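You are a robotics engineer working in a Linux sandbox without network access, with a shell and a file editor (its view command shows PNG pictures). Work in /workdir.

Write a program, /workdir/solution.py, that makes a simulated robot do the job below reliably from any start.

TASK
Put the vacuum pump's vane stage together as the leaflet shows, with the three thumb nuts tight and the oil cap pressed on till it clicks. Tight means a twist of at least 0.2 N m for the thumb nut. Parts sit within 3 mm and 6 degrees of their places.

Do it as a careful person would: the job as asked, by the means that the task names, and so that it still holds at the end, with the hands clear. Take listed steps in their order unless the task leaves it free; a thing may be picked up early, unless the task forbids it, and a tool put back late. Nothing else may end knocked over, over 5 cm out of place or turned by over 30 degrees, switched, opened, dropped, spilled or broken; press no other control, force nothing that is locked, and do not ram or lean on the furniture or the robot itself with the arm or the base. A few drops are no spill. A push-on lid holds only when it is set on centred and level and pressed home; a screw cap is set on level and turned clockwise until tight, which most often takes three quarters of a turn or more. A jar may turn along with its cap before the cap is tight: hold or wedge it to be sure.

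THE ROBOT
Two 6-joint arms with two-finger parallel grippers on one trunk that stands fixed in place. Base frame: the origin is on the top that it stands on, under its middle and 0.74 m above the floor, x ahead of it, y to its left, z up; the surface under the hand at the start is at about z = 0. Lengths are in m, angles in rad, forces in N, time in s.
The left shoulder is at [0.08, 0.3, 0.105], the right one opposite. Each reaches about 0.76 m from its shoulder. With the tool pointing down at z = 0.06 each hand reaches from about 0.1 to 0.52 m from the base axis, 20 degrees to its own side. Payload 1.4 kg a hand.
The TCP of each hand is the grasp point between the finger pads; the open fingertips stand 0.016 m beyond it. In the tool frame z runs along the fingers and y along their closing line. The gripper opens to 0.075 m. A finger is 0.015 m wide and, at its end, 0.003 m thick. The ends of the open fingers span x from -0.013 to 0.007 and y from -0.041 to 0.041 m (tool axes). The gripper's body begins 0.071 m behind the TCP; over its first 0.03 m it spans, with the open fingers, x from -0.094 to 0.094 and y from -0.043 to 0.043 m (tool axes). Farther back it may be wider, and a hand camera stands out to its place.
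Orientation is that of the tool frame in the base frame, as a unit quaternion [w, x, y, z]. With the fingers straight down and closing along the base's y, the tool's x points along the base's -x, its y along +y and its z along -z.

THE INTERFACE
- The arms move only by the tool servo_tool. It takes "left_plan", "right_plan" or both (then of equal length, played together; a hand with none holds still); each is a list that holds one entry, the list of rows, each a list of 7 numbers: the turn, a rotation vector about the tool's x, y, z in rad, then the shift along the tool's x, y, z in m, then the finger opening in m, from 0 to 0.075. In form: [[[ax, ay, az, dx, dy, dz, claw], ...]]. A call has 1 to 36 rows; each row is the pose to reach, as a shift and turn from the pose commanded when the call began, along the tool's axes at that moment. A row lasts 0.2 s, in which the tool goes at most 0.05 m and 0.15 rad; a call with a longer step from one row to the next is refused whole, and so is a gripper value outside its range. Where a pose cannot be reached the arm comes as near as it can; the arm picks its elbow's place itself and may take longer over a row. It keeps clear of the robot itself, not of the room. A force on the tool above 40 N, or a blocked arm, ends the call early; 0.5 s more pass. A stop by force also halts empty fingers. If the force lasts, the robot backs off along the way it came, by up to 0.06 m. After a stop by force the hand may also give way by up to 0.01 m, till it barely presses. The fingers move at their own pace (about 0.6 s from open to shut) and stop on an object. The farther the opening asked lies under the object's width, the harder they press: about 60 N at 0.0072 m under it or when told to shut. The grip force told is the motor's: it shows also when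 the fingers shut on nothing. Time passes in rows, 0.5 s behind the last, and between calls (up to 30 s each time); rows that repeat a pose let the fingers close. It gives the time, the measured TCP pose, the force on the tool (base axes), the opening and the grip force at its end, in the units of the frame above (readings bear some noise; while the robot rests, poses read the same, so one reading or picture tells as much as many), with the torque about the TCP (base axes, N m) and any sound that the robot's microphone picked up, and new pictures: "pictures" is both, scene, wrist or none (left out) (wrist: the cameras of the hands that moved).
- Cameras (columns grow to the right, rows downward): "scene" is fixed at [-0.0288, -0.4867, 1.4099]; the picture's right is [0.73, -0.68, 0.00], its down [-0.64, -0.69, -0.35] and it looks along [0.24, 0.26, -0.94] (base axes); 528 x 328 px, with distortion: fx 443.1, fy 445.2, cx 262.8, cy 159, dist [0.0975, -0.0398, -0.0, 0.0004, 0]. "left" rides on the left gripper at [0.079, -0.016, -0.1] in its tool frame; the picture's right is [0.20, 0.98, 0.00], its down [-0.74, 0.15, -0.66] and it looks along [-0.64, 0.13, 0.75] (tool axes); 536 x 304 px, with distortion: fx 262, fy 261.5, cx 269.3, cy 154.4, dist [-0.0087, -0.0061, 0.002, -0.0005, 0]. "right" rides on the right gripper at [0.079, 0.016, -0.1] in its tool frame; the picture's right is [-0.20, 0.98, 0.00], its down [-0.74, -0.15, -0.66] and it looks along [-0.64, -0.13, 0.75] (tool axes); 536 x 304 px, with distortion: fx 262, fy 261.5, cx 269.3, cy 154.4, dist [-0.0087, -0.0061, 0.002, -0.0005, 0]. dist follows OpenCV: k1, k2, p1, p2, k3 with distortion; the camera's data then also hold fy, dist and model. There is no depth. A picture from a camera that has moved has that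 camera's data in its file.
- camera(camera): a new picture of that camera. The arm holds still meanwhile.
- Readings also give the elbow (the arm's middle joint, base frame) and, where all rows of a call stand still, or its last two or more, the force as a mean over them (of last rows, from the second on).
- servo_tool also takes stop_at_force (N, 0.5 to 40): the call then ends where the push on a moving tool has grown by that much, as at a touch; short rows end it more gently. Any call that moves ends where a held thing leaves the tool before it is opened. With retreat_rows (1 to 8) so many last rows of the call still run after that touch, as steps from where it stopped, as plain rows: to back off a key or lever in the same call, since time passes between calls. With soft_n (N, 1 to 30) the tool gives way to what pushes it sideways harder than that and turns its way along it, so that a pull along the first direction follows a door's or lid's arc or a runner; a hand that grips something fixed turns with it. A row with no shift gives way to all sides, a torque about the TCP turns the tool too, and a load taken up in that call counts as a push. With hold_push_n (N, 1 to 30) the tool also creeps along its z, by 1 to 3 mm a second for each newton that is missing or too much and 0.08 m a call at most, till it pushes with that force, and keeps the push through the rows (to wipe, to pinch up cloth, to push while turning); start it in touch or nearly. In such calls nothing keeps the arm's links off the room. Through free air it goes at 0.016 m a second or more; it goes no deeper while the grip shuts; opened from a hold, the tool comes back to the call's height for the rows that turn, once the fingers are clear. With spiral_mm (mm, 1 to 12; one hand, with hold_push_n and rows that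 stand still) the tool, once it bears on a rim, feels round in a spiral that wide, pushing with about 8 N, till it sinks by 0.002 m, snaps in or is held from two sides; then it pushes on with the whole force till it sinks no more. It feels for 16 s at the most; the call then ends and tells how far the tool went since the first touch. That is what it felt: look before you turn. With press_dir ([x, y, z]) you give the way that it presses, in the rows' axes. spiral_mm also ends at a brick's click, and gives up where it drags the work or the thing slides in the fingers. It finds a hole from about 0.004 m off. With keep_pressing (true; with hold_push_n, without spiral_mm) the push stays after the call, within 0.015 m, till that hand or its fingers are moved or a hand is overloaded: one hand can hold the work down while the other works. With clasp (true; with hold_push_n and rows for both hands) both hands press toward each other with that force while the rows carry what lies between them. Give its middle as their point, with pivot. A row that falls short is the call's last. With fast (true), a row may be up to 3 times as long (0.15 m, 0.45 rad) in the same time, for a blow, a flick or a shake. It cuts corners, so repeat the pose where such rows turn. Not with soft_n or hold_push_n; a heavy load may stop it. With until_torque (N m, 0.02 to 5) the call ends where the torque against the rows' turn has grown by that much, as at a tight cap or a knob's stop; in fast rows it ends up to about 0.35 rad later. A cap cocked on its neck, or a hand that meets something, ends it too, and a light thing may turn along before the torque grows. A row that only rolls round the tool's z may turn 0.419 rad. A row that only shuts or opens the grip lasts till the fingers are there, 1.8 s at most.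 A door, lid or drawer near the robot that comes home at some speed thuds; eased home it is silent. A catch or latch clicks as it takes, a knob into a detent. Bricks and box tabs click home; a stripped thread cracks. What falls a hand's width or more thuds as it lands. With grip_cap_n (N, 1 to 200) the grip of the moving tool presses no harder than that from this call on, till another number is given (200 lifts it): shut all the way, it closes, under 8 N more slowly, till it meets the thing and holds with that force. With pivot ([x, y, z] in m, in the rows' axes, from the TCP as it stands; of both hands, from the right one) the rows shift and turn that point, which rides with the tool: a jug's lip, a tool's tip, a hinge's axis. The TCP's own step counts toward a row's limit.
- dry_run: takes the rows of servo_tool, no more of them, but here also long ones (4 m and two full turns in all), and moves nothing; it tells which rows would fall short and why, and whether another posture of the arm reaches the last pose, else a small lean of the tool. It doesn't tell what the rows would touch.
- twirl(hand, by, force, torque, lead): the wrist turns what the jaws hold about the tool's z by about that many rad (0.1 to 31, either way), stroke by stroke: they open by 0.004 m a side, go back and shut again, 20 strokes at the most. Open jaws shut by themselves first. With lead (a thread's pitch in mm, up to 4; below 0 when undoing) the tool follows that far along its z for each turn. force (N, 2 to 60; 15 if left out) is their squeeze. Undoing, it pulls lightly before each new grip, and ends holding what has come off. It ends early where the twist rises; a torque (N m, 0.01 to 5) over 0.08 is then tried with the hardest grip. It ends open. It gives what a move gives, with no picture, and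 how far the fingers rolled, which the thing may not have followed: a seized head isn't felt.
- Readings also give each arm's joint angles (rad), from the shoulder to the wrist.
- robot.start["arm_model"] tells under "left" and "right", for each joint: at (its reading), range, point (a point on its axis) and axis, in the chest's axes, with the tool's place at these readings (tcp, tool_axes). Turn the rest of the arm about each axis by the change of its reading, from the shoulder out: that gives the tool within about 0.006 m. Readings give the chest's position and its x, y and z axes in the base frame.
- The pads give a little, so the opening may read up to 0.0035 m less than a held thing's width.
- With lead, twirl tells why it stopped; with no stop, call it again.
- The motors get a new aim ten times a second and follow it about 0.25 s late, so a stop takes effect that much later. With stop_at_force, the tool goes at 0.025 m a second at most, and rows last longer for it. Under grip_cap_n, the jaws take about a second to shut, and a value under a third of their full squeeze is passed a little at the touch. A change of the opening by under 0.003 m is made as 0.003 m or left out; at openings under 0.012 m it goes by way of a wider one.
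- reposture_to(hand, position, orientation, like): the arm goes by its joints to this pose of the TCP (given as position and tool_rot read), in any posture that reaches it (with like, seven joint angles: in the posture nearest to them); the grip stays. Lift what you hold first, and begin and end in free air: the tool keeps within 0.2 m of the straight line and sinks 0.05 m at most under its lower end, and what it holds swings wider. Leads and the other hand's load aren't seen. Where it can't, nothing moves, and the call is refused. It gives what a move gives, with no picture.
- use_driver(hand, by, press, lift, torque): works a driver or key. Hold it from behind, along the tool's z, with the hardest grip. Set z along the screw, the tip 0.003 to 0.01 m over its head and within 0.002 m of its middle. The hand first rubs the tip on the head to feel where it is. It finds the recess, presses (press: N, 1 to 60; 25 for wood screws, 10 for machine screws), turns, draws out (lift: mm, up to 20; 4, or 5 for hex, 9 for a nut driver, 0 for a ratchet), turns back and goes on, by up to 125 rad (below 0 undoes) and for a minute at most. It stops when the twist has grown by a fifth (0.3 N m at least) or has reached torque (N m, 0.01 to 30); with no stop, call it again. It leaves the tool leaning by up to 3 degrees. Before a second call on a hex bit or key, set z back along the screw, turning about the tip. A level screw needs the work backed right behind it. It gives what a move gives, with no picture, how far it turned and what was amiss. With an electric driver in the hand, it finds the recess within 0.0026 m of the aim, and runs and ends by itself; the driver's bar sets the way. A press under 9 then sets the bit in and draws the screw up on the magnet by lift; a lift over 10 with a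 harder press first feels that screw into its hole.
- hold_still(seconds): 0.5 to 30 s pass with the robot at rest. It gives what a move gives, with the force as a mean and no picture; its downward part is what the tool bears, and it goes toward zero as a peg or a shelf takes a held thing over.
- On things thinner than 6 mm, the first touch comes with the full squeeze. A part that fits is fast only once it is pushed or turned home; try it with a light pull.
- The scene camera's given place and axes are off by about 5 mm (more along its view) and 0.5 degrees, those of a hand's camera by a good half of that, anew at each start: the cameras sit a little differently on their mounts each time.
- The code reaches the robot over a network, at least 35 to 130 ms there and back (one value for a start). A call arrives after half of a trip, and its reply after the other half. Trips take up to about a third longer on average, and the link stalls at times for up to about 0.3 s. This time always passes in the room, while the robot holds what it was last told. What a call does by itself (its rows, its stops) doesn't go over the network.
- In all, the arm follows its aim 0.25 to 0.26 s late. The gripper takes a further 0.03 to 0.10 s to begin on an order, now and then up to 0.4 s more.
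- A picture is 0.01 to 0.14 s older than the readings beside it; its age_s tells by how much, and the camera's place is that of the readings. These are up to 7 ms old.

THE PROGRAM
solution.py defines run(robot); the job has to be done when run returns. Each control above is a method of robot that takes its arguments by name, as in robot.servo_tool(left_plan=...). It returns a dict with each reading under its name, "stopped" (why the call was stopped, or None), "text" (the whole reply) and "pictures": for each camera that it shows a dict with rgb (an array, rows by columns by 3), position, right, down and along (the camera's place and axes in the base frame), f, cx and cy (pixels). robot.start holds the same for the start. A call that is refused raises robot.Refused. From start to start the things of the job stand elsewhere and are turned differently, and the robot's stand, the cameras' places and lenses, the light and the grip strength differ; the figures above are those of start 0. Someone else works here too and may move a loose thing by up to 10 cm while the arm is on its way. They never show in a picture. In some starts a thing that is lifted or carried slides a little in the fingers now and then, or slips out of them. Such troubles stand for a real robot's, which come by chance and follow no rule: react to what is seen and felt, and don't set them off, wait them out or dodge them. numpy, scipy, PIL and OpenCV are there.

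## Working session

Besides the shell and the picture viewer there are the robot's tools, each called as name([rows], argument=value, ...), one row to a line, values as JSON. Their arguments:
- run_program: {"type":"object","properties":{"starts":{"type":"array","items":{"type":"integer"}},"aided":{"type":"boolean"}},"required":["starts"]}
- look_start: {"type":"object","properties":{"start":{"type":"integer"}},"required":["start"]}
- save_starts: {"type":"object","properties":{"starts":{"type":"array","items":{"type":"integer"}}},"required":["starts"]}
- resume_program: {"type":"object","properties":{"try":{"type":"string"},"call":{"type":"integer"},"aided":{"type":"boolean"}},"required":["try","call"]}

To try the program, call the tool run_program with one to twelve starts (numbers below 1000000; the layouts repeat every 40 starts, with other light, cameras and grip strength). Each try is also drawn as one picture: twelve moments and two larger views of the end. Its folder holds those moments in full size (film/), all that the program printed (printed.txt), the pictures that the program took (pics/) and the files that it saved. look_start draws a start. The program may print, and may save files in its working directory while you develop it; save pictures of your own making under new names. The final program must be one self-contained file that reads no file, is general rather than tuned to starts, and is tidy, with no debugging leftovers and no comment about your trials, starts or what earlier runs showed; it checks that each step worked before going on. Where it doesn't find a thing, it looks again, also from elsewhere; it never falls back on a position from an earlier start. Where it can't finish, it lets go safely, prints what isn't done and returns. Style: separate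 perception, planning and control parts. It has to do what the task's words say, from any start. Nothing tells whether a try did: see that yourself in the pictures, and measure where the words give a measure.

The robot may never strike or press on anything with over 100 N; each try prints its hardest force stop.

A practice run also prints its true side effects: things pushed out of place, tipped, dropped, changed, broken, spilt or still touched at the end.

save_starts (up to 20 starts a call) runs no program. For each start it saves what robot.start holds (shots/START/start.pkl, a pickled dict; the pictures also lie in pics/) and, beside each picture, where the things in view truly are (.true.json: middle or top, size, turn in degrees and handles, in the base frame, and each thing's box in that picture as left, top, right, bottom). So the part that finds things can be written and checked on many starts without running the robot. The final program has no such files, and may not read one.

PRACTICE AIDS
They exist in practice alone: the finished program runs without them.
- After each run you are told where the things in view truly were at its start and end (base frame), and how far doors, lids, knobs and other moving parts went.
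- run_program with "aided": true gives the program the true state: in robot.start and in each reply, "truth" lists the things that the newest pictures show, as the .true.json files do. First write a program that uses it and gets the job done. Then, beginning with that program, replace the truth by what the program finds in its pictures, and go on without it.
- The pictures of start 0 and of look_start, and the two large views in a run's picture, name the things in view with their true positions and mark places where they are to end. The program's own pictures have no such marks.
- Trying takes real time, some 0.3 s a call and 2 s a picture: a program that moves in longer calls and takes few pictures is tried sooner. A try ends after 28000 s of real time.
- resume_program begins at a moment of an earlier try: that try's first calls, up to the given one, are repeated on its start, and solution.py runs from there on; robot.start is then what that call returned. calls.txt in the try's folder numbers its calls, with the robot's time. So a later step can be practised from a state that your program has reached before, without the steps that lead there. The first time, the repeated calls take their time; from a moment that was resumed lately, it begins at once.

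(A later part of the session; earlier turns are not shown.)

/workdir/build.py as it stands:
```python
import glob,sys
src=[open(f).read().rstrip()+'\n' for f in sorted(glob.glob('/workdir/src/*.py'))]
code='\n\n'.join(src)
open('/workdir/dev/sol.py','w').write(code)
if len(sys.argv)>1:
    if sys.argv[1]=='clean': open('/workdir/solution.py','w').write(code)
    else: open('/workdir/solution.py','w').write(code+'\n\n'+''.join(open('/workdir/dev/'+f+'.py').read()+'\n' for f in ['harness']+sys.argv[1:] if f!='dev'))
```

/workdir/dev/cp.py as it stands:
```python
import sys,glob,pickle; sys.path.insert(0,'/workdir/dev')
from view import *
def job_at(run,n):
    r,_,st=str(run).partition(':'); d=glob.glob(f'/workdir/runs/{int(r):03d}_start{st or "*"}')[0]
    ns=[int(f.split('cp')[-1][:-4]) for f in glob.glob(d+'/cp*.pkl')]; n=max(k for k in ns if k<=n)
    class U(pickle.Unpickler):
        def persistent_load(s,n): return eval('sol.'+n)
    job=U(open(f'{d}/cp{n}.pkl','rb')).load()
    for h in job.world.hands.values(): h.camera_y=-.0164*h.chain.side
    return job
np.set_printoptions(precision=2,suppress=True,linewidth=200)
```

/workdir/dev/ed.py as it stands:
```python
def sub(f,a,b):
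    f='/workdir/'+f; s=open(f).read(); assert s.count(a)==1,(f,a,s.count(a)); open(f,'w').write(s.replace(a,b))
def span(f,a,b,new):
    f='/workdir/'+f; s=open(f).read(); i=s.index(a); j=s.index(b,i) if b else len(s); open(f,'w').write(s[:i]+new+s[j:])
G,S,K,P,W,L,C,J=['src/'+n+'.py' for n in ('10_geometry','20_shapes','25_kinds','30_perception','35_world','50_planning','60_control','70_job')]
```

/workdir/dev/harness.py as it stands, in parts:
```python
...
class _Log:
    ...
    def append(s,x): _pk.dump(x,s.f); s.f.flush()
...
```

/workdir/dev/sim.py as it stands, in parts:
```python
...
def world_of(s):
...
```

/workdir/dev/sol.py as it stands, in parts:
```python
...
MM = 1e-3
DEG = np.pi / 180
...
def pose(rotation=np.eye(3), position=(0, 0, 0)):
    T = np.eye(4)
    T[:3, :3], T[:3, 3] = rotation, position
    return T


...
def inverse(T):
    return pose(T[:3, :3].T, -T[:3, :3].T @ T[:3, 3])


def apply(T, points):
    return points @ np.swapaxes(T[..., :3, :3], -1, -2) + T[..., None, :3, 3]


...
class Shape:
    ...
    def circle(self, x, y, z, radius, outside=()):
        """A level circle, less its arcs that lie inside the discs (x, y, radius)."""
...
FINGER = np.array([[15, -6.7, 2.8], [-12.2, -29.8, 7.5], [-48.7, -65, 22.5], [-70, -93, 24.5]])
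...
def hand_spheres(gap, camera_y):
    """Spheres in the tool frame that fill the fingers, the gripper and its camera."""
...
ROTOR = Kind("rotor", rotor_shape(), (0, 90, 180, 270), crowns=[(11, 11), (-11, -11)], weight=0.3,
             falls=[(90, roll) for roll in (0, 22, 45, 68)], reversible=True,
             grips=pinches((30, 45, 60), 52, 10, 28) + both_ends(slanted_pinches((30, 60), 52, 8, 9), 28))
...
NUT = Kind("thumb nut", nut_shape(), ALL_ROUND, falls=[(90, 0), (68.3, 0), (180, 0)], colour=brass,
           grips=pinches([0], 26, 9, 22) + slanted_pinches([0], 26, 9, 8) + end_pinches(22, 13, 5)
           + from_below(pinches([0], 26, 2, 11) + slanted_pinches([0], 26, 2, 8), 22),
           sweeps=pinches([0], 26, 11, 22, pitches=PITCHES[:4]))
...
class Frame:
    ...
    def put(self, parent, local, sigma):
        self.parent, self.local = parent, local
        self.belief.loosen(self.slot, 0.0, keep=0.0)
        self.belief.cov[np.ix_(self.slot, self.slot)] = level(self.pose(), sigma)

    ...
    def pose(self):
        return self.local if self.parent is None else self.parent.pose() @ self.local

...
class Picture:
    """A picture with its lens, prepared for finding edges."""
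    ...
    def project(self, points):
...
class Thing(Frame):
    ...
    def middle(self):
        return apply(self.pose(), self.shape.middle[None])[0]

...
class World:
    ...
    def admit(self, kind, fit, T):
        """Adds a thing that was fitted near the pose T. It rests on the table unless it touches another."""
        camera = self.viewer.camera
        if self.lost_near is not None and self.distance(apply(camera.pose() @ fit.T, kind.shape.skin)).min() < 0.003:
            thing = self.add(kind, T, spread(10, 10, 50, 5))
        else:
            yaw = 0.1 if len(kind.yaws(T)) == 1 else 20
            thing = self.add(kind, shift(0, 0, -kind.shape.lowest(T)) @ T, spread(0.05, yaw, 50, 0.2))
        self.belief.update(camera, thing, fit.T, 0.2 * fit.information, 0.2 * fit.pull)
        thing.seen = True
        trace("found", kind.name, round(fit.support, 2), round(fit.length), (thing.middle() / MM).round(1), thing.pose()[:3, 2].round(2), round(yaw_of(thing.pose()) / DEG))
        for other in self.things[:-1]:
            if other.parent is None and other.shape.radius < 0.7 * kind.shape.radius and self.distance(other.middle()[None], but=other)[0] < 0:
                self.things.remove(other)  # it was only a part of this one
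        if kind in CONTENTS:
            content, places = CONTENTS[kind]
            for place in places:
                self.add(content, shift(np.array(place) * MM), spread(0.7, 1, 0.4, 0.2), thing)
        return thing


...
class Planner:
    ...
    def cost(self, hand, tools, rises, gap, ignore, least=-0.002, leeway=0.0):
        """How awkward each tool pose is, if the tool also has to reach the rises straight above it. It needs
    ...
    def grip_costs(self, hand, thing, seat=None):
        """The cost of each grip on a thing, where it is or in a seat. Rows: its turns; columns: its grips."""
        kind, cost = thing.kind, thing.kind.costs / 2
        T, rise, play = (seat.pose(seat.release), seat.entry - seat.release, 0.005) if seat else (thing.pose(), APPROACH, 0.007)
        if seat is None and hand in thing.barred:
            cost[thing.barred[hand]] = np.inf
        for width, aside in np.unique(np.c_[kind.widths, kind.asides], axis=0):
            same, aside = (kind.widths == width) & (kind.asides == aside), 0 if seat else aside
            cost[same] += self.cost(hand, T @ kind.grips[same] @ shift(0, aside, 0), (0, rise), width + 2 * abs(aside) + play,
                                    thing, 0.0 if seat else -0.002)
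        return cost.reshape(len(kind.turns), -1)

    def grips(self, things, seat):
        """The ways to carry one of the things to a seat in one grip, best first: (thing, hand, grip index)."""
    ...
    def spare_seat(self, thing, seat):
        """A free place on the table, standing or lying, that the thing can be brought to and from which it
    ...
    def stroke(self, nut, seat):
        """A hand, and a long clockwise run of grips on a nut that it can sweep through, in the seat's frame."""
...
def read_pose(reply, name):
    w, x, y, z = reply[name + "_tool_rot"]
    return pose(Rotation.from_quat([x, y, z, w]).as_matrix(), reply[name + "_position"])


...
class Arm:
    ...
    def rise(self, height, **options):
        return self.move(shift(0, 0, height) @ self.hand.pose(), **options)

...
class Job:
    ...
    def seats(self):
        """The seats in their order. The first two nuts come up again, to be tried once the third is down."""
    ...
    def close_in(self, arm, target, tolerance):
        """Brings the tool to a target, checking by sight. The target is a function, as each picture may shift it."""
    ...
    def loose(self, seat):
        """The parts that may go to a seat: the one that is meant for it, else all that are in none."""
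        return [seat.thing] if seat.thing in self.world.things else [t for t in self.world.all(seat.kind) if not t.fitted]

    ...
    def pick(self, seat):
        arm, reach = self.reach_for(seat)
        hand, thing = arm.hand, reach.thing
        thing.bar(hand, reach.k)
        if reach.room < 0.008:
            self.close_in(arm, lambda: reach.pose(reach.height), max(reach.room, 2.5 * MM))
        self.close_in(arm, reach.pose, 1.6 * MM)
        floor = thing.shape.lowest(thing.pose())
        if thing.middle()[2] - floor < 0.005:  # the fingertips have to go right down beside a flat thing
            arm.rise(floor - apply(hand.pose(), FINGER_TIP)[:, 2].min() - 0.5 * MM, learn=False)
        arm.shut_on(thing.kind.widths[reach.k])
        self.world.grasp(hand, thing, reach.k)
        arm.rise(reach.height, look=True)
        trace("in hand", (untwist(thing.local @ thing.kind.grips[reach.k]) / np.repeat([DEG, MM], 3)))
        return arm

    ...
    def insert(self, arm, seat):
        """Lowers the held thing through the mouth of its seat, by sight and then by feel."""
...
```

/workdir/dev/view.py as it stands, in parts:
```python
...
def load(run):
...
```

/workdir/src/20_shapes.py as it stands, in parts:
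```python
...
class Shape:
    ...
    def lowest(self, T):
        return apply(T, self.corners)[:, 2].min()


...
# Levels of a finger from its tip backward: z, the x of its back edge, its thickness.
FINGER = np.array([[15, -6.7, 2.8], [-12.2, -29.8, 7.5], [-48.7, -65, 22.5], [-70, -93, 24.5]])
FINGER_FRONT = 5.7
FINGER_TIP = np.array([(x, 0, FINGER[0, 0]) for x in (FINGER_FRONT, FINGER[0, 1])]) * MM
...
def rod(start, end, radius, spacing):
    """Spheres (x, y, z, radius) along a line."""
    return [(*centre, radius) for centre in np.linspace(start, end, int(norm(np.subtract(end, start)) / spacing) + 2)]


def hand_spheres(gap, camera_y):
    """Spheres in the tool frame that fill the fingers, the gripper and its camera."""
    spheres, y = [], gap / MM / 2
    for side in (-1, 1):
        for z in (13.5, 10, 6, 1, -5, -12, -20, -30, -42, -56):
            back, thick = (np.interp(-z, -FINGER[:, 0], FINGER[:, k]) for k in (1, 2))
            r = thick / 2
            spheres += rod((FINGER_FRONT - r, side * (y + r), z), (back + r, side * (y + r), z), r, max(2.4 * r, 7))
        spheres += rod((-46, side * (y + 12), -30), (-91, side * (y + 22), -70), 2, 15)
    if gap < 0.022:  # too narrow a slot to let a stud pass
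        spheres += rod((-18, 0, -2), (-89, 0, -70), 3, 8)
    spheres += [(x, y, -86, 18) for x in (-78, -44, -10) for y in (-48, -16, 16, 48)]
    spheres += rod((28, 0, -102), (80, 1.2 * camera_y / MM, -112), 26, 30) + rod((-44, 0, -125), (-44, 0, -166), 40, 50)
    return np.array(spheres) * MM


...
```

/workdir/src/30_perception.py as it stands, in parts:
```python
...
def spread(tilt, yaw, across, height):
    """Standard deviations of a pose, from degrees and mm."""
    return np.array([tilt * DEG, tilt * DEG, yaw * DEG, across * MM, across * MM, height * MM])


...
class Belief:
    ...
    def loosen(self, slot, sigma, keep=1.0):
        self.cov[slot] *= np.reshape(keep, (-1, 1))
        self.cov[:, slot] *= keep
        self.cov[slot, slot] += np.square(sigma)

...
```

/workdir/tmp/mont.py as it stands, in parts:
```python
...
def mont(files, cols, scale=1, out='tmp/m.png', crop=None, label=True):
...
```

run_program(starts=[0], aided=true)

```text
start 0: the program ran to its end; ended at 32 s after 12 calls; force stops 0; side effects: none; picture: runs/034_start0/film.png
truly, at the start (base frame, m): dowel pin middle [0.38, 0.232, 0.021], turned -90.0 degrees; dowel pin middle [0.38, 0.188, 0.021], turned -90.0 degrees; slotted rotor middle [0.307, 0.085, 0.014], turned -87.0 degrees; stator ring middle [0.161, -0.043, 0.014], turned 159.0 degrees; end cover middle [0.434, -0.377, 0.016], turned -132.0 degrees; thumb nut middle [0.445, -0.273, 0.011], turned 52.0 degrees; thumb nut middle [0.501, -0.162, 0.011], turned -115.0 degrees; thumb nut middle [0.164, -0.349, 0.011], turned 84.0 degrees; oil cap middle [0.344, 0.317, 0.008], turned 164.0 degrees; leaflet middle [0.643, -0.269, 0.133], turned -90.0 degrees; oil can middle [0.66, 0.4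, 0.093], turned -75.0 degrees
truly, at the end (base frame, m): dowel pin middle [0.38, 0.232, 0.021], turned -90.0 degrees; dowel pin middle [0.38, 0.188, 0.021], turned -90.0 degrees; slotted rotor middle [0.307, 0.085, 0.014], turned -87.0 degrees; stator ring middle [0.161, -0.043, 0.014], turned 159.0 degrees; end cover middle [0.434, -0.377, 0.016], turned -132.0 degrees; thumb nut middle [0.445, -0.273, 0.011], turned 52.0 degrees; thumb nut middle [0.501, -0.162, 0.011], turned -115.0 degrees; thumb nut middle [0.164, -0.349, 0.011], turned 84.0 degrees; oil cap middle [0.344, 0.317, 0.008], turned 164.0 degrees; leaflet middle [0.643, -0.269, 0.133], turned -90.0 degrees
[ 0.53  0.22  2.26 -0.81  0.73  1.27] 1.5522933491178819
4.833143144476443 [ 1.23  0.16  1.12  1.29  2.21 -1.5 ] None
5.310645214590819 [0.46 0.01 1.33 0.89 1.08 1.72] None
5.543428605258534 [0.48 0.26 1.08 0.91 1.06 1.69] None
```

```bash
cd /workdir; cat > tmp/s1.py <<'E'
import sys; sys.path.insert(0,'/workdir/dev')
from cp import *
LOG,EV=load('34:0'); ims=[]
for n,l in enumerate(LOG):
    r=l[2]
    if n and isinstance(r,dict) and 'left' in (r.get('pictures') or {}):
        p=r['pictures']['left']; pic=Picture(p); C=pose(np.array([p['right'],p['down'],p['along']]).T,p['position']); T=read_pose(r,'right')
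        s=2; im=cv2.resize((255*(p['rgb'][:,:,::-1]/255.)**.6).astype(np.uint8),None,fx=s,fy=s,interpolation=cv2.INTER_CUBIC)
        if len(sys.argv)>1:
          for x,y,z,rad in hand_spheres(r['right_finger_gap'],.0164):
            c=apply(inverse(C)@T,np.array([[x,y,z]])); u=pic.project(c)[0]*s
            cv2.circle(im,(int(u[0]),int(u[1])),int(rad/c[0,2]*262*s),(0,255,0),1)
        ims.append(im)
mont(ims[:2],1,1,'/workdir/tmp/a.png')
E
python tmp/s1.py
```

```text
(no output)
```

View /workdir/tmp/a.png

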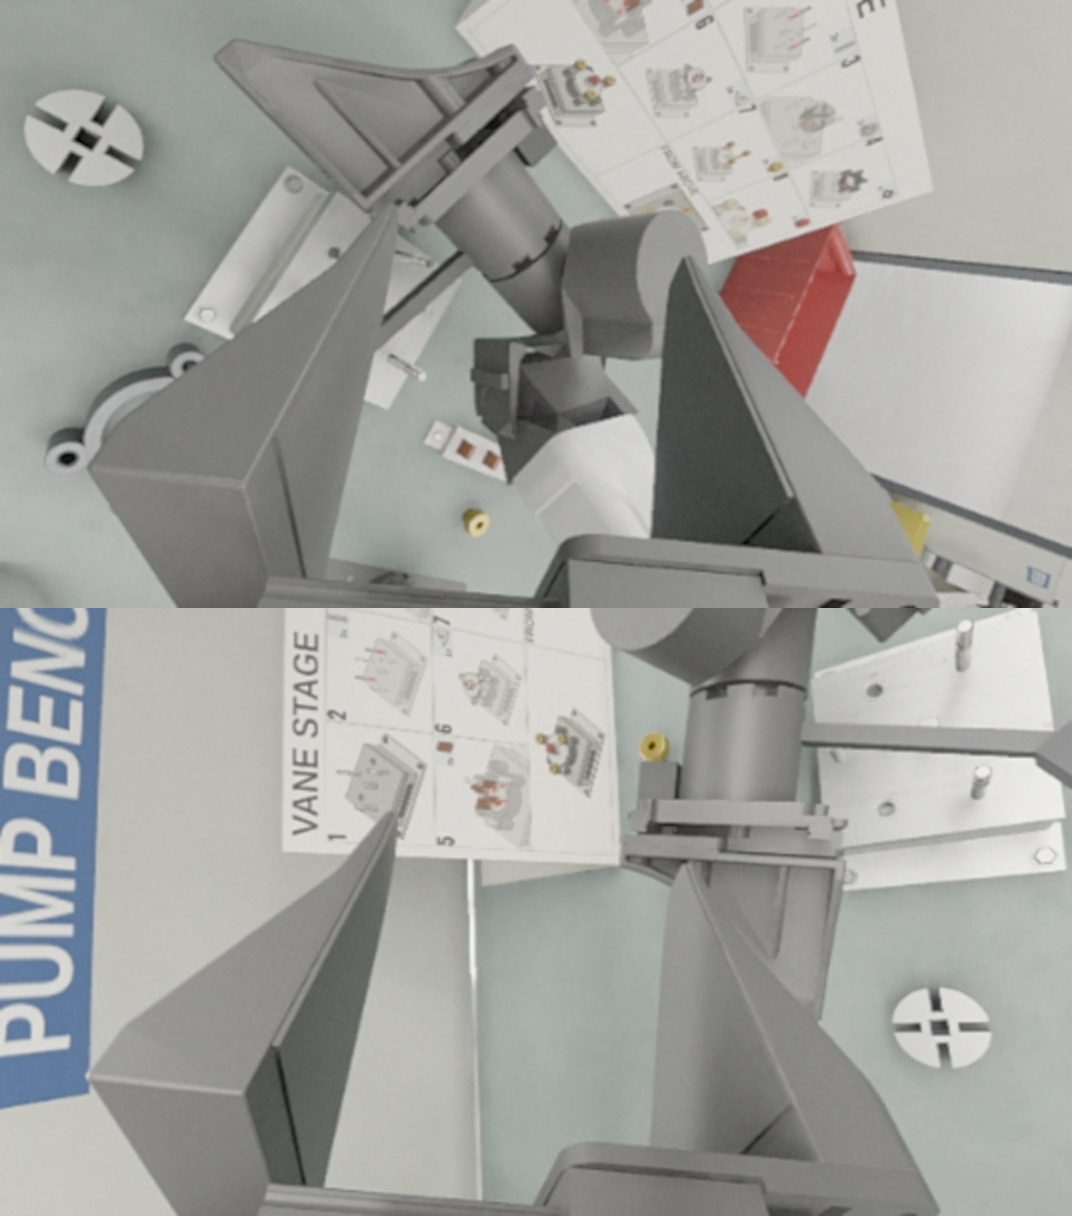

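```bash
cd /workdir; cat > tmp/s2.py <<'E'
import sys; sys.path.insert(0,'/workdir/dev')
from cp import *
LOG,EV=load('34:0'); ims=[]
R=[l[2] for n,l in enumerate(LOG) if n and isinstance(l[2],dict) and 'left' in (l[2].get('pictures') or {})]
r=R[0]; p=r['pictures']['left']; pic=Picture(p); C=pose(np.array([p['right'],p['down'],p['along']]).T,p['position']); T=read_pose(r,'right')
A=inverse(C)@T; side=np.sign(inverse(A)[1,3]); print(inverse(A)[:3,3],r['right_finger_gap'])
s=4; im=cv2.resize((255*(p['rgb'][:,:,::-1]/255.)**.8).astype(np.uint8),None,fx=s,fy=s,interpolation=cv2.INTER_CUBIC)
y=r['right_finger_gap']/2/MM
from scipy.optimize import least_squares
P=np.array([[5.7,side*(y+2.8),15],[-6.7,side*(y+2.8),15],[5.9,side*(y+22.5),-48.7]])*MM
print(pic.project(apply(A,P))*2)
for z,b,t in FINGER:
  for x in (b,5.7):
    u=pic.project(apply(A,np.array([[x,side*(y+t),z]])*MM))[0]*s+s/2; cv2.circle(im,(int(u[0]),int(u[1])),3,(0,255,0),-1)
cv2.imwrite('/workdir/tmp/a.png',im[0:600,300:1400])
E
python tmp/s2.py
```

```text
[ 0.01  0.27 -0.01] 0.0238
[[198.67  58.79]
 [223.44  37.6 ]
 [333.93 189.02]]
```

View /workdir/tmp/a.png

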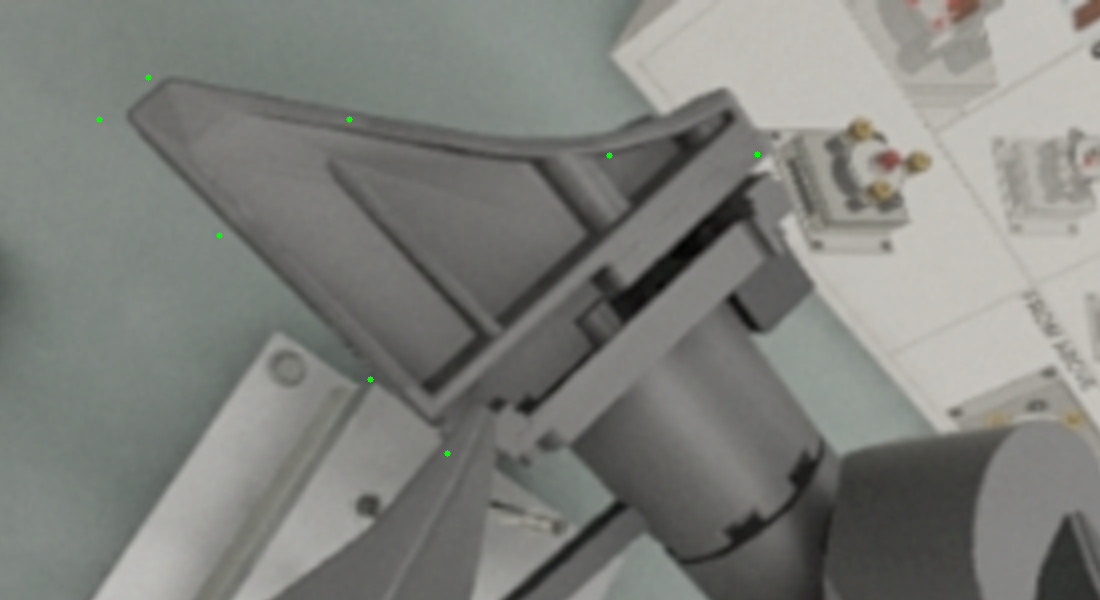

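```bash
cd /workdir; cp -r src src_bak5; cat > tmp/e.py <<'E'
import sys; sys.path.insert(0,'/workdir/dev')
from ed import *
sub(S,"FINGER = np.array([[15, -6.7, 2.8], [-12.2, -29.8, 7.5], [-48.7, -65, 22.5], [-70, -93, 24.5]])",
      "FINGER = np.array([[15, -6.7, 2.8], [-12.2, -29.8, 7.5], [-45, -61, 21], [-55, -94, 23.5], [-70, -94, 24.5]])")
sub(S,"-20, -30, -42, -56):","-20, -30, -42, -58):")
sub(S,"""        spheres += rod((-46, side * (y + 12), -30), (-91, side * (y + 22), -70), 2, 15)
    if gap < 0.022:  # too narrow a slot to let a stud pass
        spheres += rod((-18, 0, -2), (-89, 0, -70), 3, 8)
""","""        spheres += rod((-46, side * (y + 12), -30), (-59, side * (y + 19), -45), 2, 15) + [(-92, side * (y + 21), -57, 2)]
    if gap < 0.022:  # too narrow a slot to let a stud pass
        spheres += rod((-18, 0, -2), (-58, 0, -46), 3, 8) + rod((-66, 0, -50), (-91, 0, -58), 3, 9)
""")
sub(L,"""            cost[thing.barred[hand]] = np.inf
""","""            cost[thing.barred[hand]] = np.inf
        if kind.round:  # across its axis, the fingers can always close level
            cost[abs(kind.grips[:, :3, 1] @ T[2, :3]) > abs(kind.grips[:, 2, 1]) + 0.14] = np.inf
""")
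sub(J,"""        self.close_in(arm, reach.pose, 1.6 * MM)
        floor = thing.shape.lowest(thing.pose())
        if thing.middle()[2] - floor < 0.005:  # the fingertips have to go right down beside a flat thing
            arm.rise(floor - apply(hand.pose(), FINGER_TIP)[:, 2].min() - 0.5 * MM, learn=False)
""","""        flat = thing.middle()[2] - thing.shape.lowest(thing.pose()) < 0.005
        self.close_in(arm, lambda: reach.pose(0.004 * flat), 1.6 * MM)
        if flat:  # the fingertips have to go right down beside it
            arm.rise(thing.shape.lowest(thing.pose()) - apply(hand.pose(), FINGER_TIP)[:, 2].min() - 0.5 * MM, learn=False)
""")
E
python tmp/e.py; python build.py; sed -n '/^# The finger/,/^FINGER_FRONT/p;236,242p' src/20_shapes.py; cat dev/layouts.py | head -40; echo ----; head -50 dev/sim.py; cat tmp/c3.py
```

```text
    s.line((-96, -210, 1), (96, -210, 265), (96, 210, 265), (-96, 210, 1), (-96, -210, 1))
    return s.finish()


# Levels of a finger from its tip backward: z, the x of its back edge, its thickness.
FINGER = np.array([[15, -6.7, 2.8], [-12.2, -29.8, 7.5], [-45, -61, 21], [-55, -94, 23.5], [-70, -94, 24.5]])
FINGER_FRONT = 5.7
import json,numpy as np
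Y0=[-.1,-.2,0,-.1,None,0,0,-.15,.2,-.05,0,-.05,.3,-.1,-.1,-.1,-.1,-.1,.3,.1,.1,-.2,-.1,-.15,-.1,0,0,-.05,0,.1,0,0,-.1,.1,-.3,0,-.05,0,-.1,-.2]
def layout(s):
    T={}
    for c in('scene','left','right'):
        for t in json.load(open(f'/workdir/shots/{s%40}/pics/000_{c}.true.json'))['things']: T[(t['name'],tuple(t['centre']))]=t
    return list(T.values())
----
import sys; sys.path.insert(0,'/workdir/dev')
from sol import *
import layouts
np.set_printoptions(precision=2,suppress=True,linewidth=200)
KN={'slotted rotor':ROTOR,'stator ring':RING,'end cover':COVER,'thumb nut':NUT,'oil cap':CAP}
def world_of(s):
    w=World(); y0=layouts.Y0[s%40]; y0=.3 if y0 is None else y0
    for h in w.hands.values(): h.q=PARKED.copy()
    z=np.zeros(6); w.pump=w.add(PUMP,shift(.3,y0,.052),z)
    r=w.add(PIN_RACK,shift(.38,y0+.31,0),z)
    for p in PIN_PLACES: w.add(PIN,shift(np.array(p)*MM),z,r)
    r=w.add(VANE_RACK,shift(.23,y0-.24,0),z)
    for p in VANE_PLACES: w.add(VANE,shift(np.array(p)*MM),z,r)
    w.leaflet=shift(5,0,0)
    for t in layouts.layout(s):
        if t['name'] in KN: w.add(KN[t['name']],shift(*t['centre'][:2],0)@spin(Z,(t['yaw']+90)*DEG),z)
        if t['name']=='leaflet': w.leaflet=shift(*t['centre'][:2],0)@spin(Z,(t['yaw']+90)*DEG)
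    return w
WEDGE=Hull([[x,y,z] for y in(-.21,.21) for x,z in((-.0965,0),(.0965,0),(.0965,.265))])
import sys,time; sys.path.insert(0,'/workdir/dev')
from cp import *
for run,n in (('28:23',505),('28:34',384),('28:13',167),('28:23',364)):
    job=job_at(run,n); w=job.world; p=job.planner
    seat=list(job.seats())[len(job.log)]
    t0=time.time(); G=p.grips(job.loose(seat),seat); print(run,seat.kind.name,len(G),round(time.time()-t0,1))
    for t in job.loose(seat):
      for h in w.hands.values():
        c=p.grip_costs(h,t).ravel(); print(' ',h.name,t.middle(),np.isfinite(c).sum())
        for k in np.argsort(c)[:min(3,np.isfinite(c).sum())]:
            R=Reach(p,t,h,k); T=R.pose(); q=h.joints_for(T[None]); o=R.opening
            print('    ',k,c[k].round(1),'yaw',round(np.arctan2(-T[0,1],T[1,1])/DEG),'pitch',round(np.arcsin(-T[2,0])/DEG),'ease',ease(q),'elbow',p.elbow_room(h,q)*1e3,'room',p.clearance(h,q,o,t,alone=True)*1e3,np.array([o,R.height,R.room])*1e3,any(g[0] is t and g[1] is h and g[2]==k for g in G))
    if not G:
        t0=time.time(); s=p.spare_seat(job.loose(seat)[0],seat); print('spare',s.pose()[:3,2:].T,round(time.time()-t0,1))
```

```bash
cd /workdir; cat > tmp/feas.py <<'E'
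import sys; sys.path.insert(0,'/workdir/dev')
from sim import *
for s in map(int,sys.argv[1:]):
    w=world_of(s); job=Job.__new__(Job); job.world=w; p=job.planner=Planner(w); out=[]
    for seat in job.seats():
        if seat.done: continue
        G=p.grips(job.loose(seat),seat)
        if G:
            t,h,k=G[0]; c=p.grip_costs(h,t).ravel()[k]; T=t.pose()@t.kind.grips[k]; pitch=round(np.arcsin(-T[2,0])/DEG)
            if c>3 or pitch<-20: out.append(f"{t.name[-5:]}:c{c:.1f},p{pitch},a{t.kind.asides[k]*1e3:.0f},n{len(G)}")
        else:
            t=job.loose(seat)[0]
            try: p.spare_seat(t,seat); out.append(t.name[-5:]+':spare')
            except Trouble: out.append(t.name[-5:]+':NONE')
        t.put(seat.parent,seat.local,np.zeros(6)); t.fitted=True; seat.done=True
        if seat.kind is NUT:
            try: p.stroke(t,seat)
            except Trouble: out.append('NOSTROKE')
    print(s,*out,flush=True)
E
(python tmp/feas.py $(seq 0 2 39) > tmp/f0.txt 2>&1 &  python tmp/feas.py $(seq 1 2 39) > tmp/f1.txt 2>&1; wait); sort -n tmp/f0.txt tmp/f1.txt
```

```text
      ~~~~~~~~~~~~~~~^^^
      ~~~~~~~~~~~~~~~^^^
    t=job.loose(seat)[0]
    t=job.loose(seat)[0]
  File "/workdir/tmp/feas.py", line 12, in <module>
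  File "/workdir/tmp/feas.py", line 12, in <module>
0
IndexError: list index out of range
IndexError: list index out of range
Traceback (most recent call last):
Traceback (most recent call last):
1
2
3
4
5
6
8
```

```bash
cd /workdir; sed -i 's/        if seat.done: continue/        if seat.done: continue\n        if not job.loose(seat):\n            out.append("?"+seat.kind.name[-5:]); seat.done=True\n            if seat.kind in (ROTOR,COVER): w.add(seat.kind,seat.local,np.zeros(6),seat.parent).fitted=True\n            continue/' tmp/feas.py; (python tmp/feas.py $(seq 0 2 39) > tmp/f0.txt 2>&1 &  python tmp/feas.py $(seq 1 2 39) > tmp/f1.txt 2>&1; wait); sort -n tmp/f0.txt tmp/f1.txt | awk 'NF>1'
```

```text
7 ?b nut
10 ?rotor
14  ring:spare
16 ?b nut
21 ?b nut
22 ?b nut
23 b nut:c5.0,p-30,a0,n15
28 ?l cap
34 ?b nut
35 ?b nut
```

```bash
cd /workdir; ls runs/031_start34/cp* | xargs -n1 basename | tr '\n' ' '; dev/tr 31:34 380 470 | grep -E "grip thumb|TROUBLE|stopped|DONE|gap [0-9.]+ [0-9]" | cut -c1-150; sed -i "s/for run,n in .*/for run,n in (('31:23',490),('31:34',384)):/" tmp/c3.py; python tmp/c3.py
```

```text
cp110.pkl cp123.pkl cp137.pkl cp151.pkl cp169.pkl cp17.pkl cp269.pkl cp35.pkl cp379.pkl cp506.pkl cp514.pkl cp525.pkl cp57.pkl cp77.pkl cp94.pkl [384] grip thumb nut right yaw 62 pitch -45 -45 26 aside 0.0 open 36 room 4 0.06
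[393] TROUBLE the fingers do not get to it
[397] grip thumb nut right yaw -13 pitch -10 -10 26 aside 0.019 open 68 room 1 0.045
[402] gap 25.0 26.0
[403]   servo_tool right rows 8 t 981.4 gap 0.025 F [1.0, 1.1, -3.1] M [-0.04, 0.38, 0.05] stopped in row 6 (right hand): the force on the tool passed
[415] gap 24.6 26.0
[421] gap 24.6 26.0
[427] gap 25.0 26.0
[433] gap 25.0 26.0
[439] gap 25.0 26.0
[445] gap 24.6 26.0
[451] gap 24.6 26.0
[457] gap 25.0 26.0
[463] gap 25.0 26.0
[469] gap 25.0 26.0
31:23 thumb nut 34 0.3
  left [ 0.37 -0.16  0.01] 3
     232 9.0 yaw 60 pitch -38 ease [0.25] elbow [203.68] room [-0.1] [30.   75.   -1.61] True
     282 11.7 yaw 60 pitch -38 ease [0.2] elbow [204.49] room [0.27] [68.   30.   -1.24] True
     246 12.2 yaw 60 pitch -40 ease [0.25] elbow [204.36] room [-0.65] [30.   75.   -2.16] True
  right [ 0.37 -0.16  0.01] 25
     1278 1.5 yaw -30 pitch -20 ease [0.31] elbow [171.15] room [2.61] [33.  60.   2.2] True
     1336 1.7 yaw -15 pitch -20 ease [0.21] elbow [143.61] room [4.08] [36.   30.    4.08] True
     1220 2.7 yaw -45 pitch -20 ease [0.42] elbow [199.8] room [1.69] [30.   60.    0.18] True
  left [ 0.11 -0.33  0.01] 0
  right [ 0.11 -0.33  0.01] 6
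     1213 7.3 yaw -60 pitch -30 ease [0.42] elbow [0.83] room [9.63] [75.   30.    9.63] True
     1215 7.6 yaw -60 pitch -20 ease [0.31] elbow [-1.55] room [10.63] [75.   30.   12.48] True
     1271 8.2 yaw -45 pitch -30 ease [0.41] elbow [-2.85] room [9.61] [75.   30.    9.61] True
31:34 thumb nut 14 0.1
  left [ 0.15 -0.28  0.01] 8
     879 2.1 yaw -133 pitch 50 ease [0.33] elbow [13.58] room [7.25] [42.   30.    8.14] False
     937 3.2 yaw -118 pitch 50 ease [0.5] elbow [6.62] room [7.35] [42.   30.   15.74] False
     886 3.7 yaw -133 pitch 50 ease [0.33] elbow [12.79] room [7.26] [42.  30.   7.3] False
  right [ 0.15 -0.28  0.01] 14
     291 5.3 yaw 77 pitch -30 ease [0.39] elbow [-3.07] room [8.62] [42.   30.   12.84] True
     290 5.4 yaw 77 pitch -38 ease [0.35] elbow [-2.38] room [7.35] [42.   30.   15.71] True
     1391 6.7 yaw -13 pitch -10 ease [0.23] elbow [16.19] room [0.49] [68.   60.    0.49] True
```

```bash
cd /workdir; dev/tr 33:2 | grep -E "DROP|TRUTH|found dowel|TROUBLE|grip " | cut -c1-170 | uniq -c -f1 | head -14; dev/tr 33:18 | grep -E "DROP|TRUTH|found rotor|TROUBLE|grip rot|dry" | cut -c1-200 | tail -22; ls runs/033_start2/cp* runs/033_start18/cp*
```

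```text
      1 [35] grip dowel pin left yaw -59 pitch 10 10 8 aside 0.0 open 24 room 8 0.03
      1 [36] at grip [ 0.54  0.69 -0.04  6.51 -1.23 33.64]
      1 [38] at grip [ 0.03  0.11  0.13 -1.26  0.57  1.29]
      1 [39] at grip [0.03 0.63 0.12 0.09 0.71 1.05]
      1 [41] FORCED DROP dowel pin 2 [374.42 261.54  94.2 ]
      1 [43] TRUTH [([0.386, 0.299, 0.018], 90, -31.0)]
      1 [43] TROUBLE it slipped out of the fingers
      1 [59] found dowel pin 0.74 46 [230.   35.3  12.5] [-0.01 -1.    0.05] 0
      1 [63] grip dowel pin left yaw -29 pitch 10 10 8 aside 0.0 open 24 room 9 0.03
      1 [64] at grip [ 0.37  0.13  0.88  2.75 -1.26 31.75]
      1 [66] at grip [ 0.3   0.2  -0.08 -0.57 -0.65  1.89]
      1 [67] at grip [-0.42  0.32 -0.66 -0.    0.59  0.22]
     12 [81] TROUBLE there is no way to grip it
      1     n=seat.kind.name; _count[n]=_count.get(n,0)+1; _armed[0]=_count[n] in DROPS.get(n,()); _complete(self,seat)
[162] TROUBLE no grip on it is left to try
[167]   dry every row is in reach
[167] grip rotor left yaw 74 pitch 0 -90 52 aside 0.0 open 62 room 4 0.03
[172]   dry every row is in reach
[172] grip rotor left yaw 75 pitch -10 -80 52 aside 0.0 open 62 room 5 0.03
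[175] TROUBLE no grip on it is left to try
[179] TROUBLE there is no way to grip it
[183]   dry every row is in reach
[183] grip rotor left yaw 73 pitch 20 -70 52 aside 0.0 open 62 room 4 0.03
[186] TROUBLE no grip on it is left to try
[191]   dry every row is in reach
[191] grip rotor left yaw 74 pitch 0 -90 52 aside 0.0 open 62 room 4 0.03
[196]   dry every row is in reach
[196] grip rotor left yaw 75 pitch -10 -80 52 aside 0.0 open 62 room 5 0.03
[199] TROUBLE no grip on it is left to try
[203] TROUBLE there is no way to grip it
[207]   dry every row is in reach
[207] grip rotor left yaw 73 pitch 20 -70 52 aside 0.0 open 62 room 4 0.03
[212]   dry every row is in reach
[212] grip rotor left yaw 74 pitch 0 -90 52 aside 0.0 open 62 room 4 0.03
[215] TROUBLE no grip on it is left to try
    n=seat.kind.name; _count[n]=_count.get(n,0)+1; _armed[0]=_count[n] in DROPS.get(n,()); _complete(self,seat)
runs/033_start18/cp114.pkl
runs/033_start18/cp16.pkl
runs/033_start18/cp58.pkl
runs/033_start2/cp31.pkl
runs/033_start2/cp80.pkl
```

```bash
cd /workdir; COLS=260 dev/tr 33:18 114 176 | grep -v "^ " | grep -vE "servo_tool.*\]  \{?$" | tail -32 | cut -c1-260
```

```text
[114] DONE dowel pin
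[114] CHECKPOINT
[115]   dry every row is in reach
[115] grip rotor left yaw 136 pitch -10 -10 52 aside 0.0 open 68 room 1000 0.03
[116] at grip [ 0.   -0.1   0.23 -2.29 -0.25 29.1 ]
[118] at grip [ 0.08 -0.05 -0.01 -1.65 -0.07  0.64]
[119] at grip [ 0.36  0.49  0.02  0.17 -0.93  0.27]
[120] gap 51.1 52.0
[121] in hand [0.2  0.07 0.04 0.17 0.11 0.34]
[121] FORCED DROP rotor 5 [285.84 493.95 134.12]
[123]   camera right rows 0 t None gap None F None M None  {'taken': ''}
[123] TRUTH [([0.262, 0.514, 0.026], 90, -20.0)]
[123] TROUBLE it slipped out of the fingers
[127] found rotor 0.86 490 [237.9 531.5  24.1] [-0.2  -0.98 -0.  ] 11
[132]   dry every row is in reach
[132] grip rotor left yaw 72 pitch 20 -70 52 aside 0.0 open 62 room 4 0.03
[135] TROUBLE no grip on it is left to try
[140]   dry every row is in reach
[140] grip rotor left yaw 74 pitch 0 -90 52 aside 0.0 open 62 room 4 0.03
[143] TROUBLE no grip on it is left to try
[148]   dry every row is in reach
[148] grip rotor left yaw 75 pitch -10 -80 52 aside 0.0 open 62 room 5 0.03
[151] TROUBLE no grip on it is left to try
[155] TROUBLE there is no way to grip it
[159]   dry every row is in reach
[159] grip rotor left yaw 73 pitch 20 -70 52 aside 0.0 open 62 room 4 0.03
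[162] TROUBLE no grip on it is left to try
[167]   dry every row is in reach
[167] grip rotor left yaw 74 pitch 0 -90 52 aside 0.0 open 62 room 4 0.03
[172]   dry every row is in reach
[172] grip rotor left yaw 75 pitch -10 -80 52 aside 0.0 open 62 room 5 0.03
[175] TROUBLE no grip on it is left to try
```

```bash
cd /workdir; COLS=230 dev/tr 33:18 127 143 v | tail -42 | cut -c1-230
```

```text
[127]      see stator ri sup 0.76 len 1068 chi   2.3 [ 0.1 -0.1 -0.2 -0.3 -0.3 -0.7]
[127] found rotor 0.86 490 [237.9 531.5  24.1] [-0.2  -0.98 -0.  ] 11
[128]   reposture_to left rows 0 t 322.7 gap 0.0 F [-0.2, 0.8, -0.4] M [0.03, 0.01, 0.0]  
[129]   servo_tool left rows 17 t 326.7 gap 0.0749 F [0.0, 0.6, 0.2] M [-0.03, 0.02, 0.0]  
[129]      see pump base sup 0.94 len  242 chi   2.5 [ 0.2  0.   0.3 -0.1  0.1  0.3]
[129]      see stator ri sup 0.81 len  198 chi   5.4 [0.  0.  0.  0.8 0.3 0.2]
[129]      see pin rack  sup 0.95 len  134 chi   0.2 [-0.1  0.  -0.  -0.1  0.1 -0. ]
[129]      see rotor     sup 0.68 len  582 chi  81.6 [-1.7 -3.8  0.   0.6  0.1  2.7]
[130]   reposture_to left rows 0 t 327.9 gap 0.0749 F [0.1, 0.4, -0.6] M [0.02, 0.0, 0.03]  
[131]   servo_tool left rows 6 t 329.6 gap 0.0749 F [-0.3, 0.5, 0.2] M [-0.03, 0.04, 0.02]  
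[131]      see pump base sup 0.87 len  226 chi   0.1 [ 0.   0.   0.1  0.1  0.2 -0.1]
[131]      see stator ri sup 0.80 len  126 chi   1.0 [ 0.   0.  -0.2 -0.2 -0.3 -0.1]
[131]      see rotor     sup 0.65 len  368 chi  27.6 [-0.2 -0.3 -0.  -1.2  0.2 -0.2]
[132]   dry every row is in reach
[132] grip rotor left yaw 72 pitch 20 -70 52 aside 0.0 open 62 room 4 0.03
[133]   servo_tool left rows 16 t 335.4 gap 0.0619 F [0.5, 0.4, 0.2] M [0.01, -0.02, 0.0]  
[133]      see stator ri sup 0.69 len 1234 chi   3.8 [-0.1  0.1  0.1  0.7  0.6  0.3]
[133]      see pin rack  sup 0.85 len  134 chi   6.8 [-0.  -0.   0.3 -0.1  0.3 -0.5]
[133]      see rotor     sup 0.40 len  870 chi 356.2 [ 0.6  1.7  0.   2.  -0.5 -3.8]
[134]   reposture_to left rows 0 t 336.4 gap 0.0619 F [0.6, 0.4, 0.0] M [-0.02, 0.01, 0.01]  
[135]   servo_tool left rows 16 t 340.2 gap 0.0749 F [-0.4, -0.1, 0.3] M [0.06, -0.03, 0.01]  
[135]      see pump base sup 0.88 len  218 chi   0.5 [ 0.   0.1  0.2 -0.1 -0.   0.1]
[135]      see rotor     sup 0.65 len  360 chi   1.1 [ 0.1  0.4  0.  -0.3  0.1 -0.1]
[135] TROUBLE no grip on it is left to try
[136]   reposture_to left rows 0 t 341.1 gap 0.0749 F [-0.1, -0.2, -0.7] M [0.01, 0.01, 0.03]  
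[137]   servo_tool left rows 7 t 343.0 gap 0.0749 F [-0.6, -0.6, -0.3] M [0.01, -0.01, 0.03]  
[138]   servo_tool left rows 7 t 345.0 gap 0.0749 F [-0.7, 0.1, -0.4] M [0.02, -0.04, -0.06]  
[139]   servo_tool left rows 6 t 346.9 gap 0.0749 F [0.2, -0.5, 0.3] M [-0.03, 0.0, 0.0]  
[139]      see pump base sup 0.89 len  226 chi   0.5 [-0.   0.1  0.2 -0.1  0.1 -0. ]
[139]      see rotor     sup 0.66 len  364 chi   0.1 [-0.  -0.1 -0.   0.  -0.1 -0. ]
[140]   dry every row is in reach
[140] grip rotor left yaw 74 pitch 0 -90 52 aside 0.0 open 62 room 4 0.03
[141]   servo_tool left rows 15 t 352.3 gap 0.0619 F [-0.6, 0.2, 0.0] M [0.03, -0.04, 0.04]  
[141]      see stator ri sup 0.67 len 1271 chi   1.8 [-0.1  0.1 -0.  -0.7  0.2  0. ]
[141]      see pin rack  sup 0.90 len  114 chi   2.9 [ 0.  -0.1  0.2 -0.2  0.1 -0.1]
[141]      see rotor     sup 0.48 len  836 chi 320.5 [ 0.2  1.  -0.   3.  -0.5 -1.3]
[142]   reposture_to left rows 0 t 353.3 gap 0.0619 F [-0.1, 0.7, 0.3] M [-0.02, -0.01, -0.02]  
[143]   servo_tool left rows 15 t 356.9 gap 0.0749 F [0.5, 0.1, 0.3] M [0.01, 0.02, -0.03]  
[143]      see pump base sup 0.91 len  228 chi   0.7 [-0.   0.   0.3  0.3  0.4 -0. ]
[143]      see stator ri sup 0.85 len  118 chi   2.7 [-0.  -0.  -0.4  0.  -0.2  0. ]
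[143]      see rotor     sup 0.62 len  370 chi   3.2 [-0.   0.  -0.  -0.4  0.1  0.2]
[143] TROUBLE no grip on it is left to try
```

```bash
cd /workdir; sed -n '/^class Belief/,/^class Frame/p' src/30_perception.py | head -50; cat > tmp/e.py <<'E'
import sys; sys.path.insert(0,'/workdir/dev')
from ed import *
sub(W,"""spread(0.05, yaw, 50, 0.2))
""","""spread(0.05, yaw, 50, 0.2))
            if kind is ROTOR:  # on its rim, it may rest at any roll
                self.belief.loosen(thing.slot[2:3], 12 * DEG)
""")
E
python tmp/e.py; python build.py full dpin drop
```

```text
class Belief:
    """The joint covariance of all estimates. Each estimate keeps its own mean."""

    def __init__(self):
        self.cov, self.members = np.zeros((0, 0)), []

    def add(self, member, size):
        self.cov = np.pad(self.cov, (0, size))
        self.members.append(member)
        return np.arange(len(self.cov) - size, len(self.cov))

    def loosen(self, slot, sigma, keep=1.0):
        self.cov[slot] *= np.reshape(keep, (-1, 1))
        self.cov[:, slot] *= keep
        self.cov[slot, slot] += np.square(sigma)

    def relation(self, a, b):
        """The pose of frame b in frame a, and how it depends on the estimates."""
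        Tb = b.pose()
        return inverse(a.pose()) @ Tb, adjoint(inverse(Tb)) @ (b.jacobian() - a.jacobian())

    def update(self, a, b, measured, information, pull=np.zeros(6)):
        """Takes in a measurement of the pose of b in a."""
        total = np.zeros(len(self.cov))
        for _ in range(3):
            T, J = self.relation(a, b)
            gain = self.cov @ J.T @ np.linalg.inv(np.eye(6) + information @ J @ self.cov @ J.T)
            step = gain @ (pull + information @ (untwist(inverse(T) @ measured) + J @ total)) - total
            for member in self.members:
                member.correct(step[member.slot])
            total += step
            if abs(step).max() < 2e-3:
                break
        self.cov -= gain @ information @ J @ self.cov
        self.cov = (self.cov + self.cov.T) / 2


class Frame:
```

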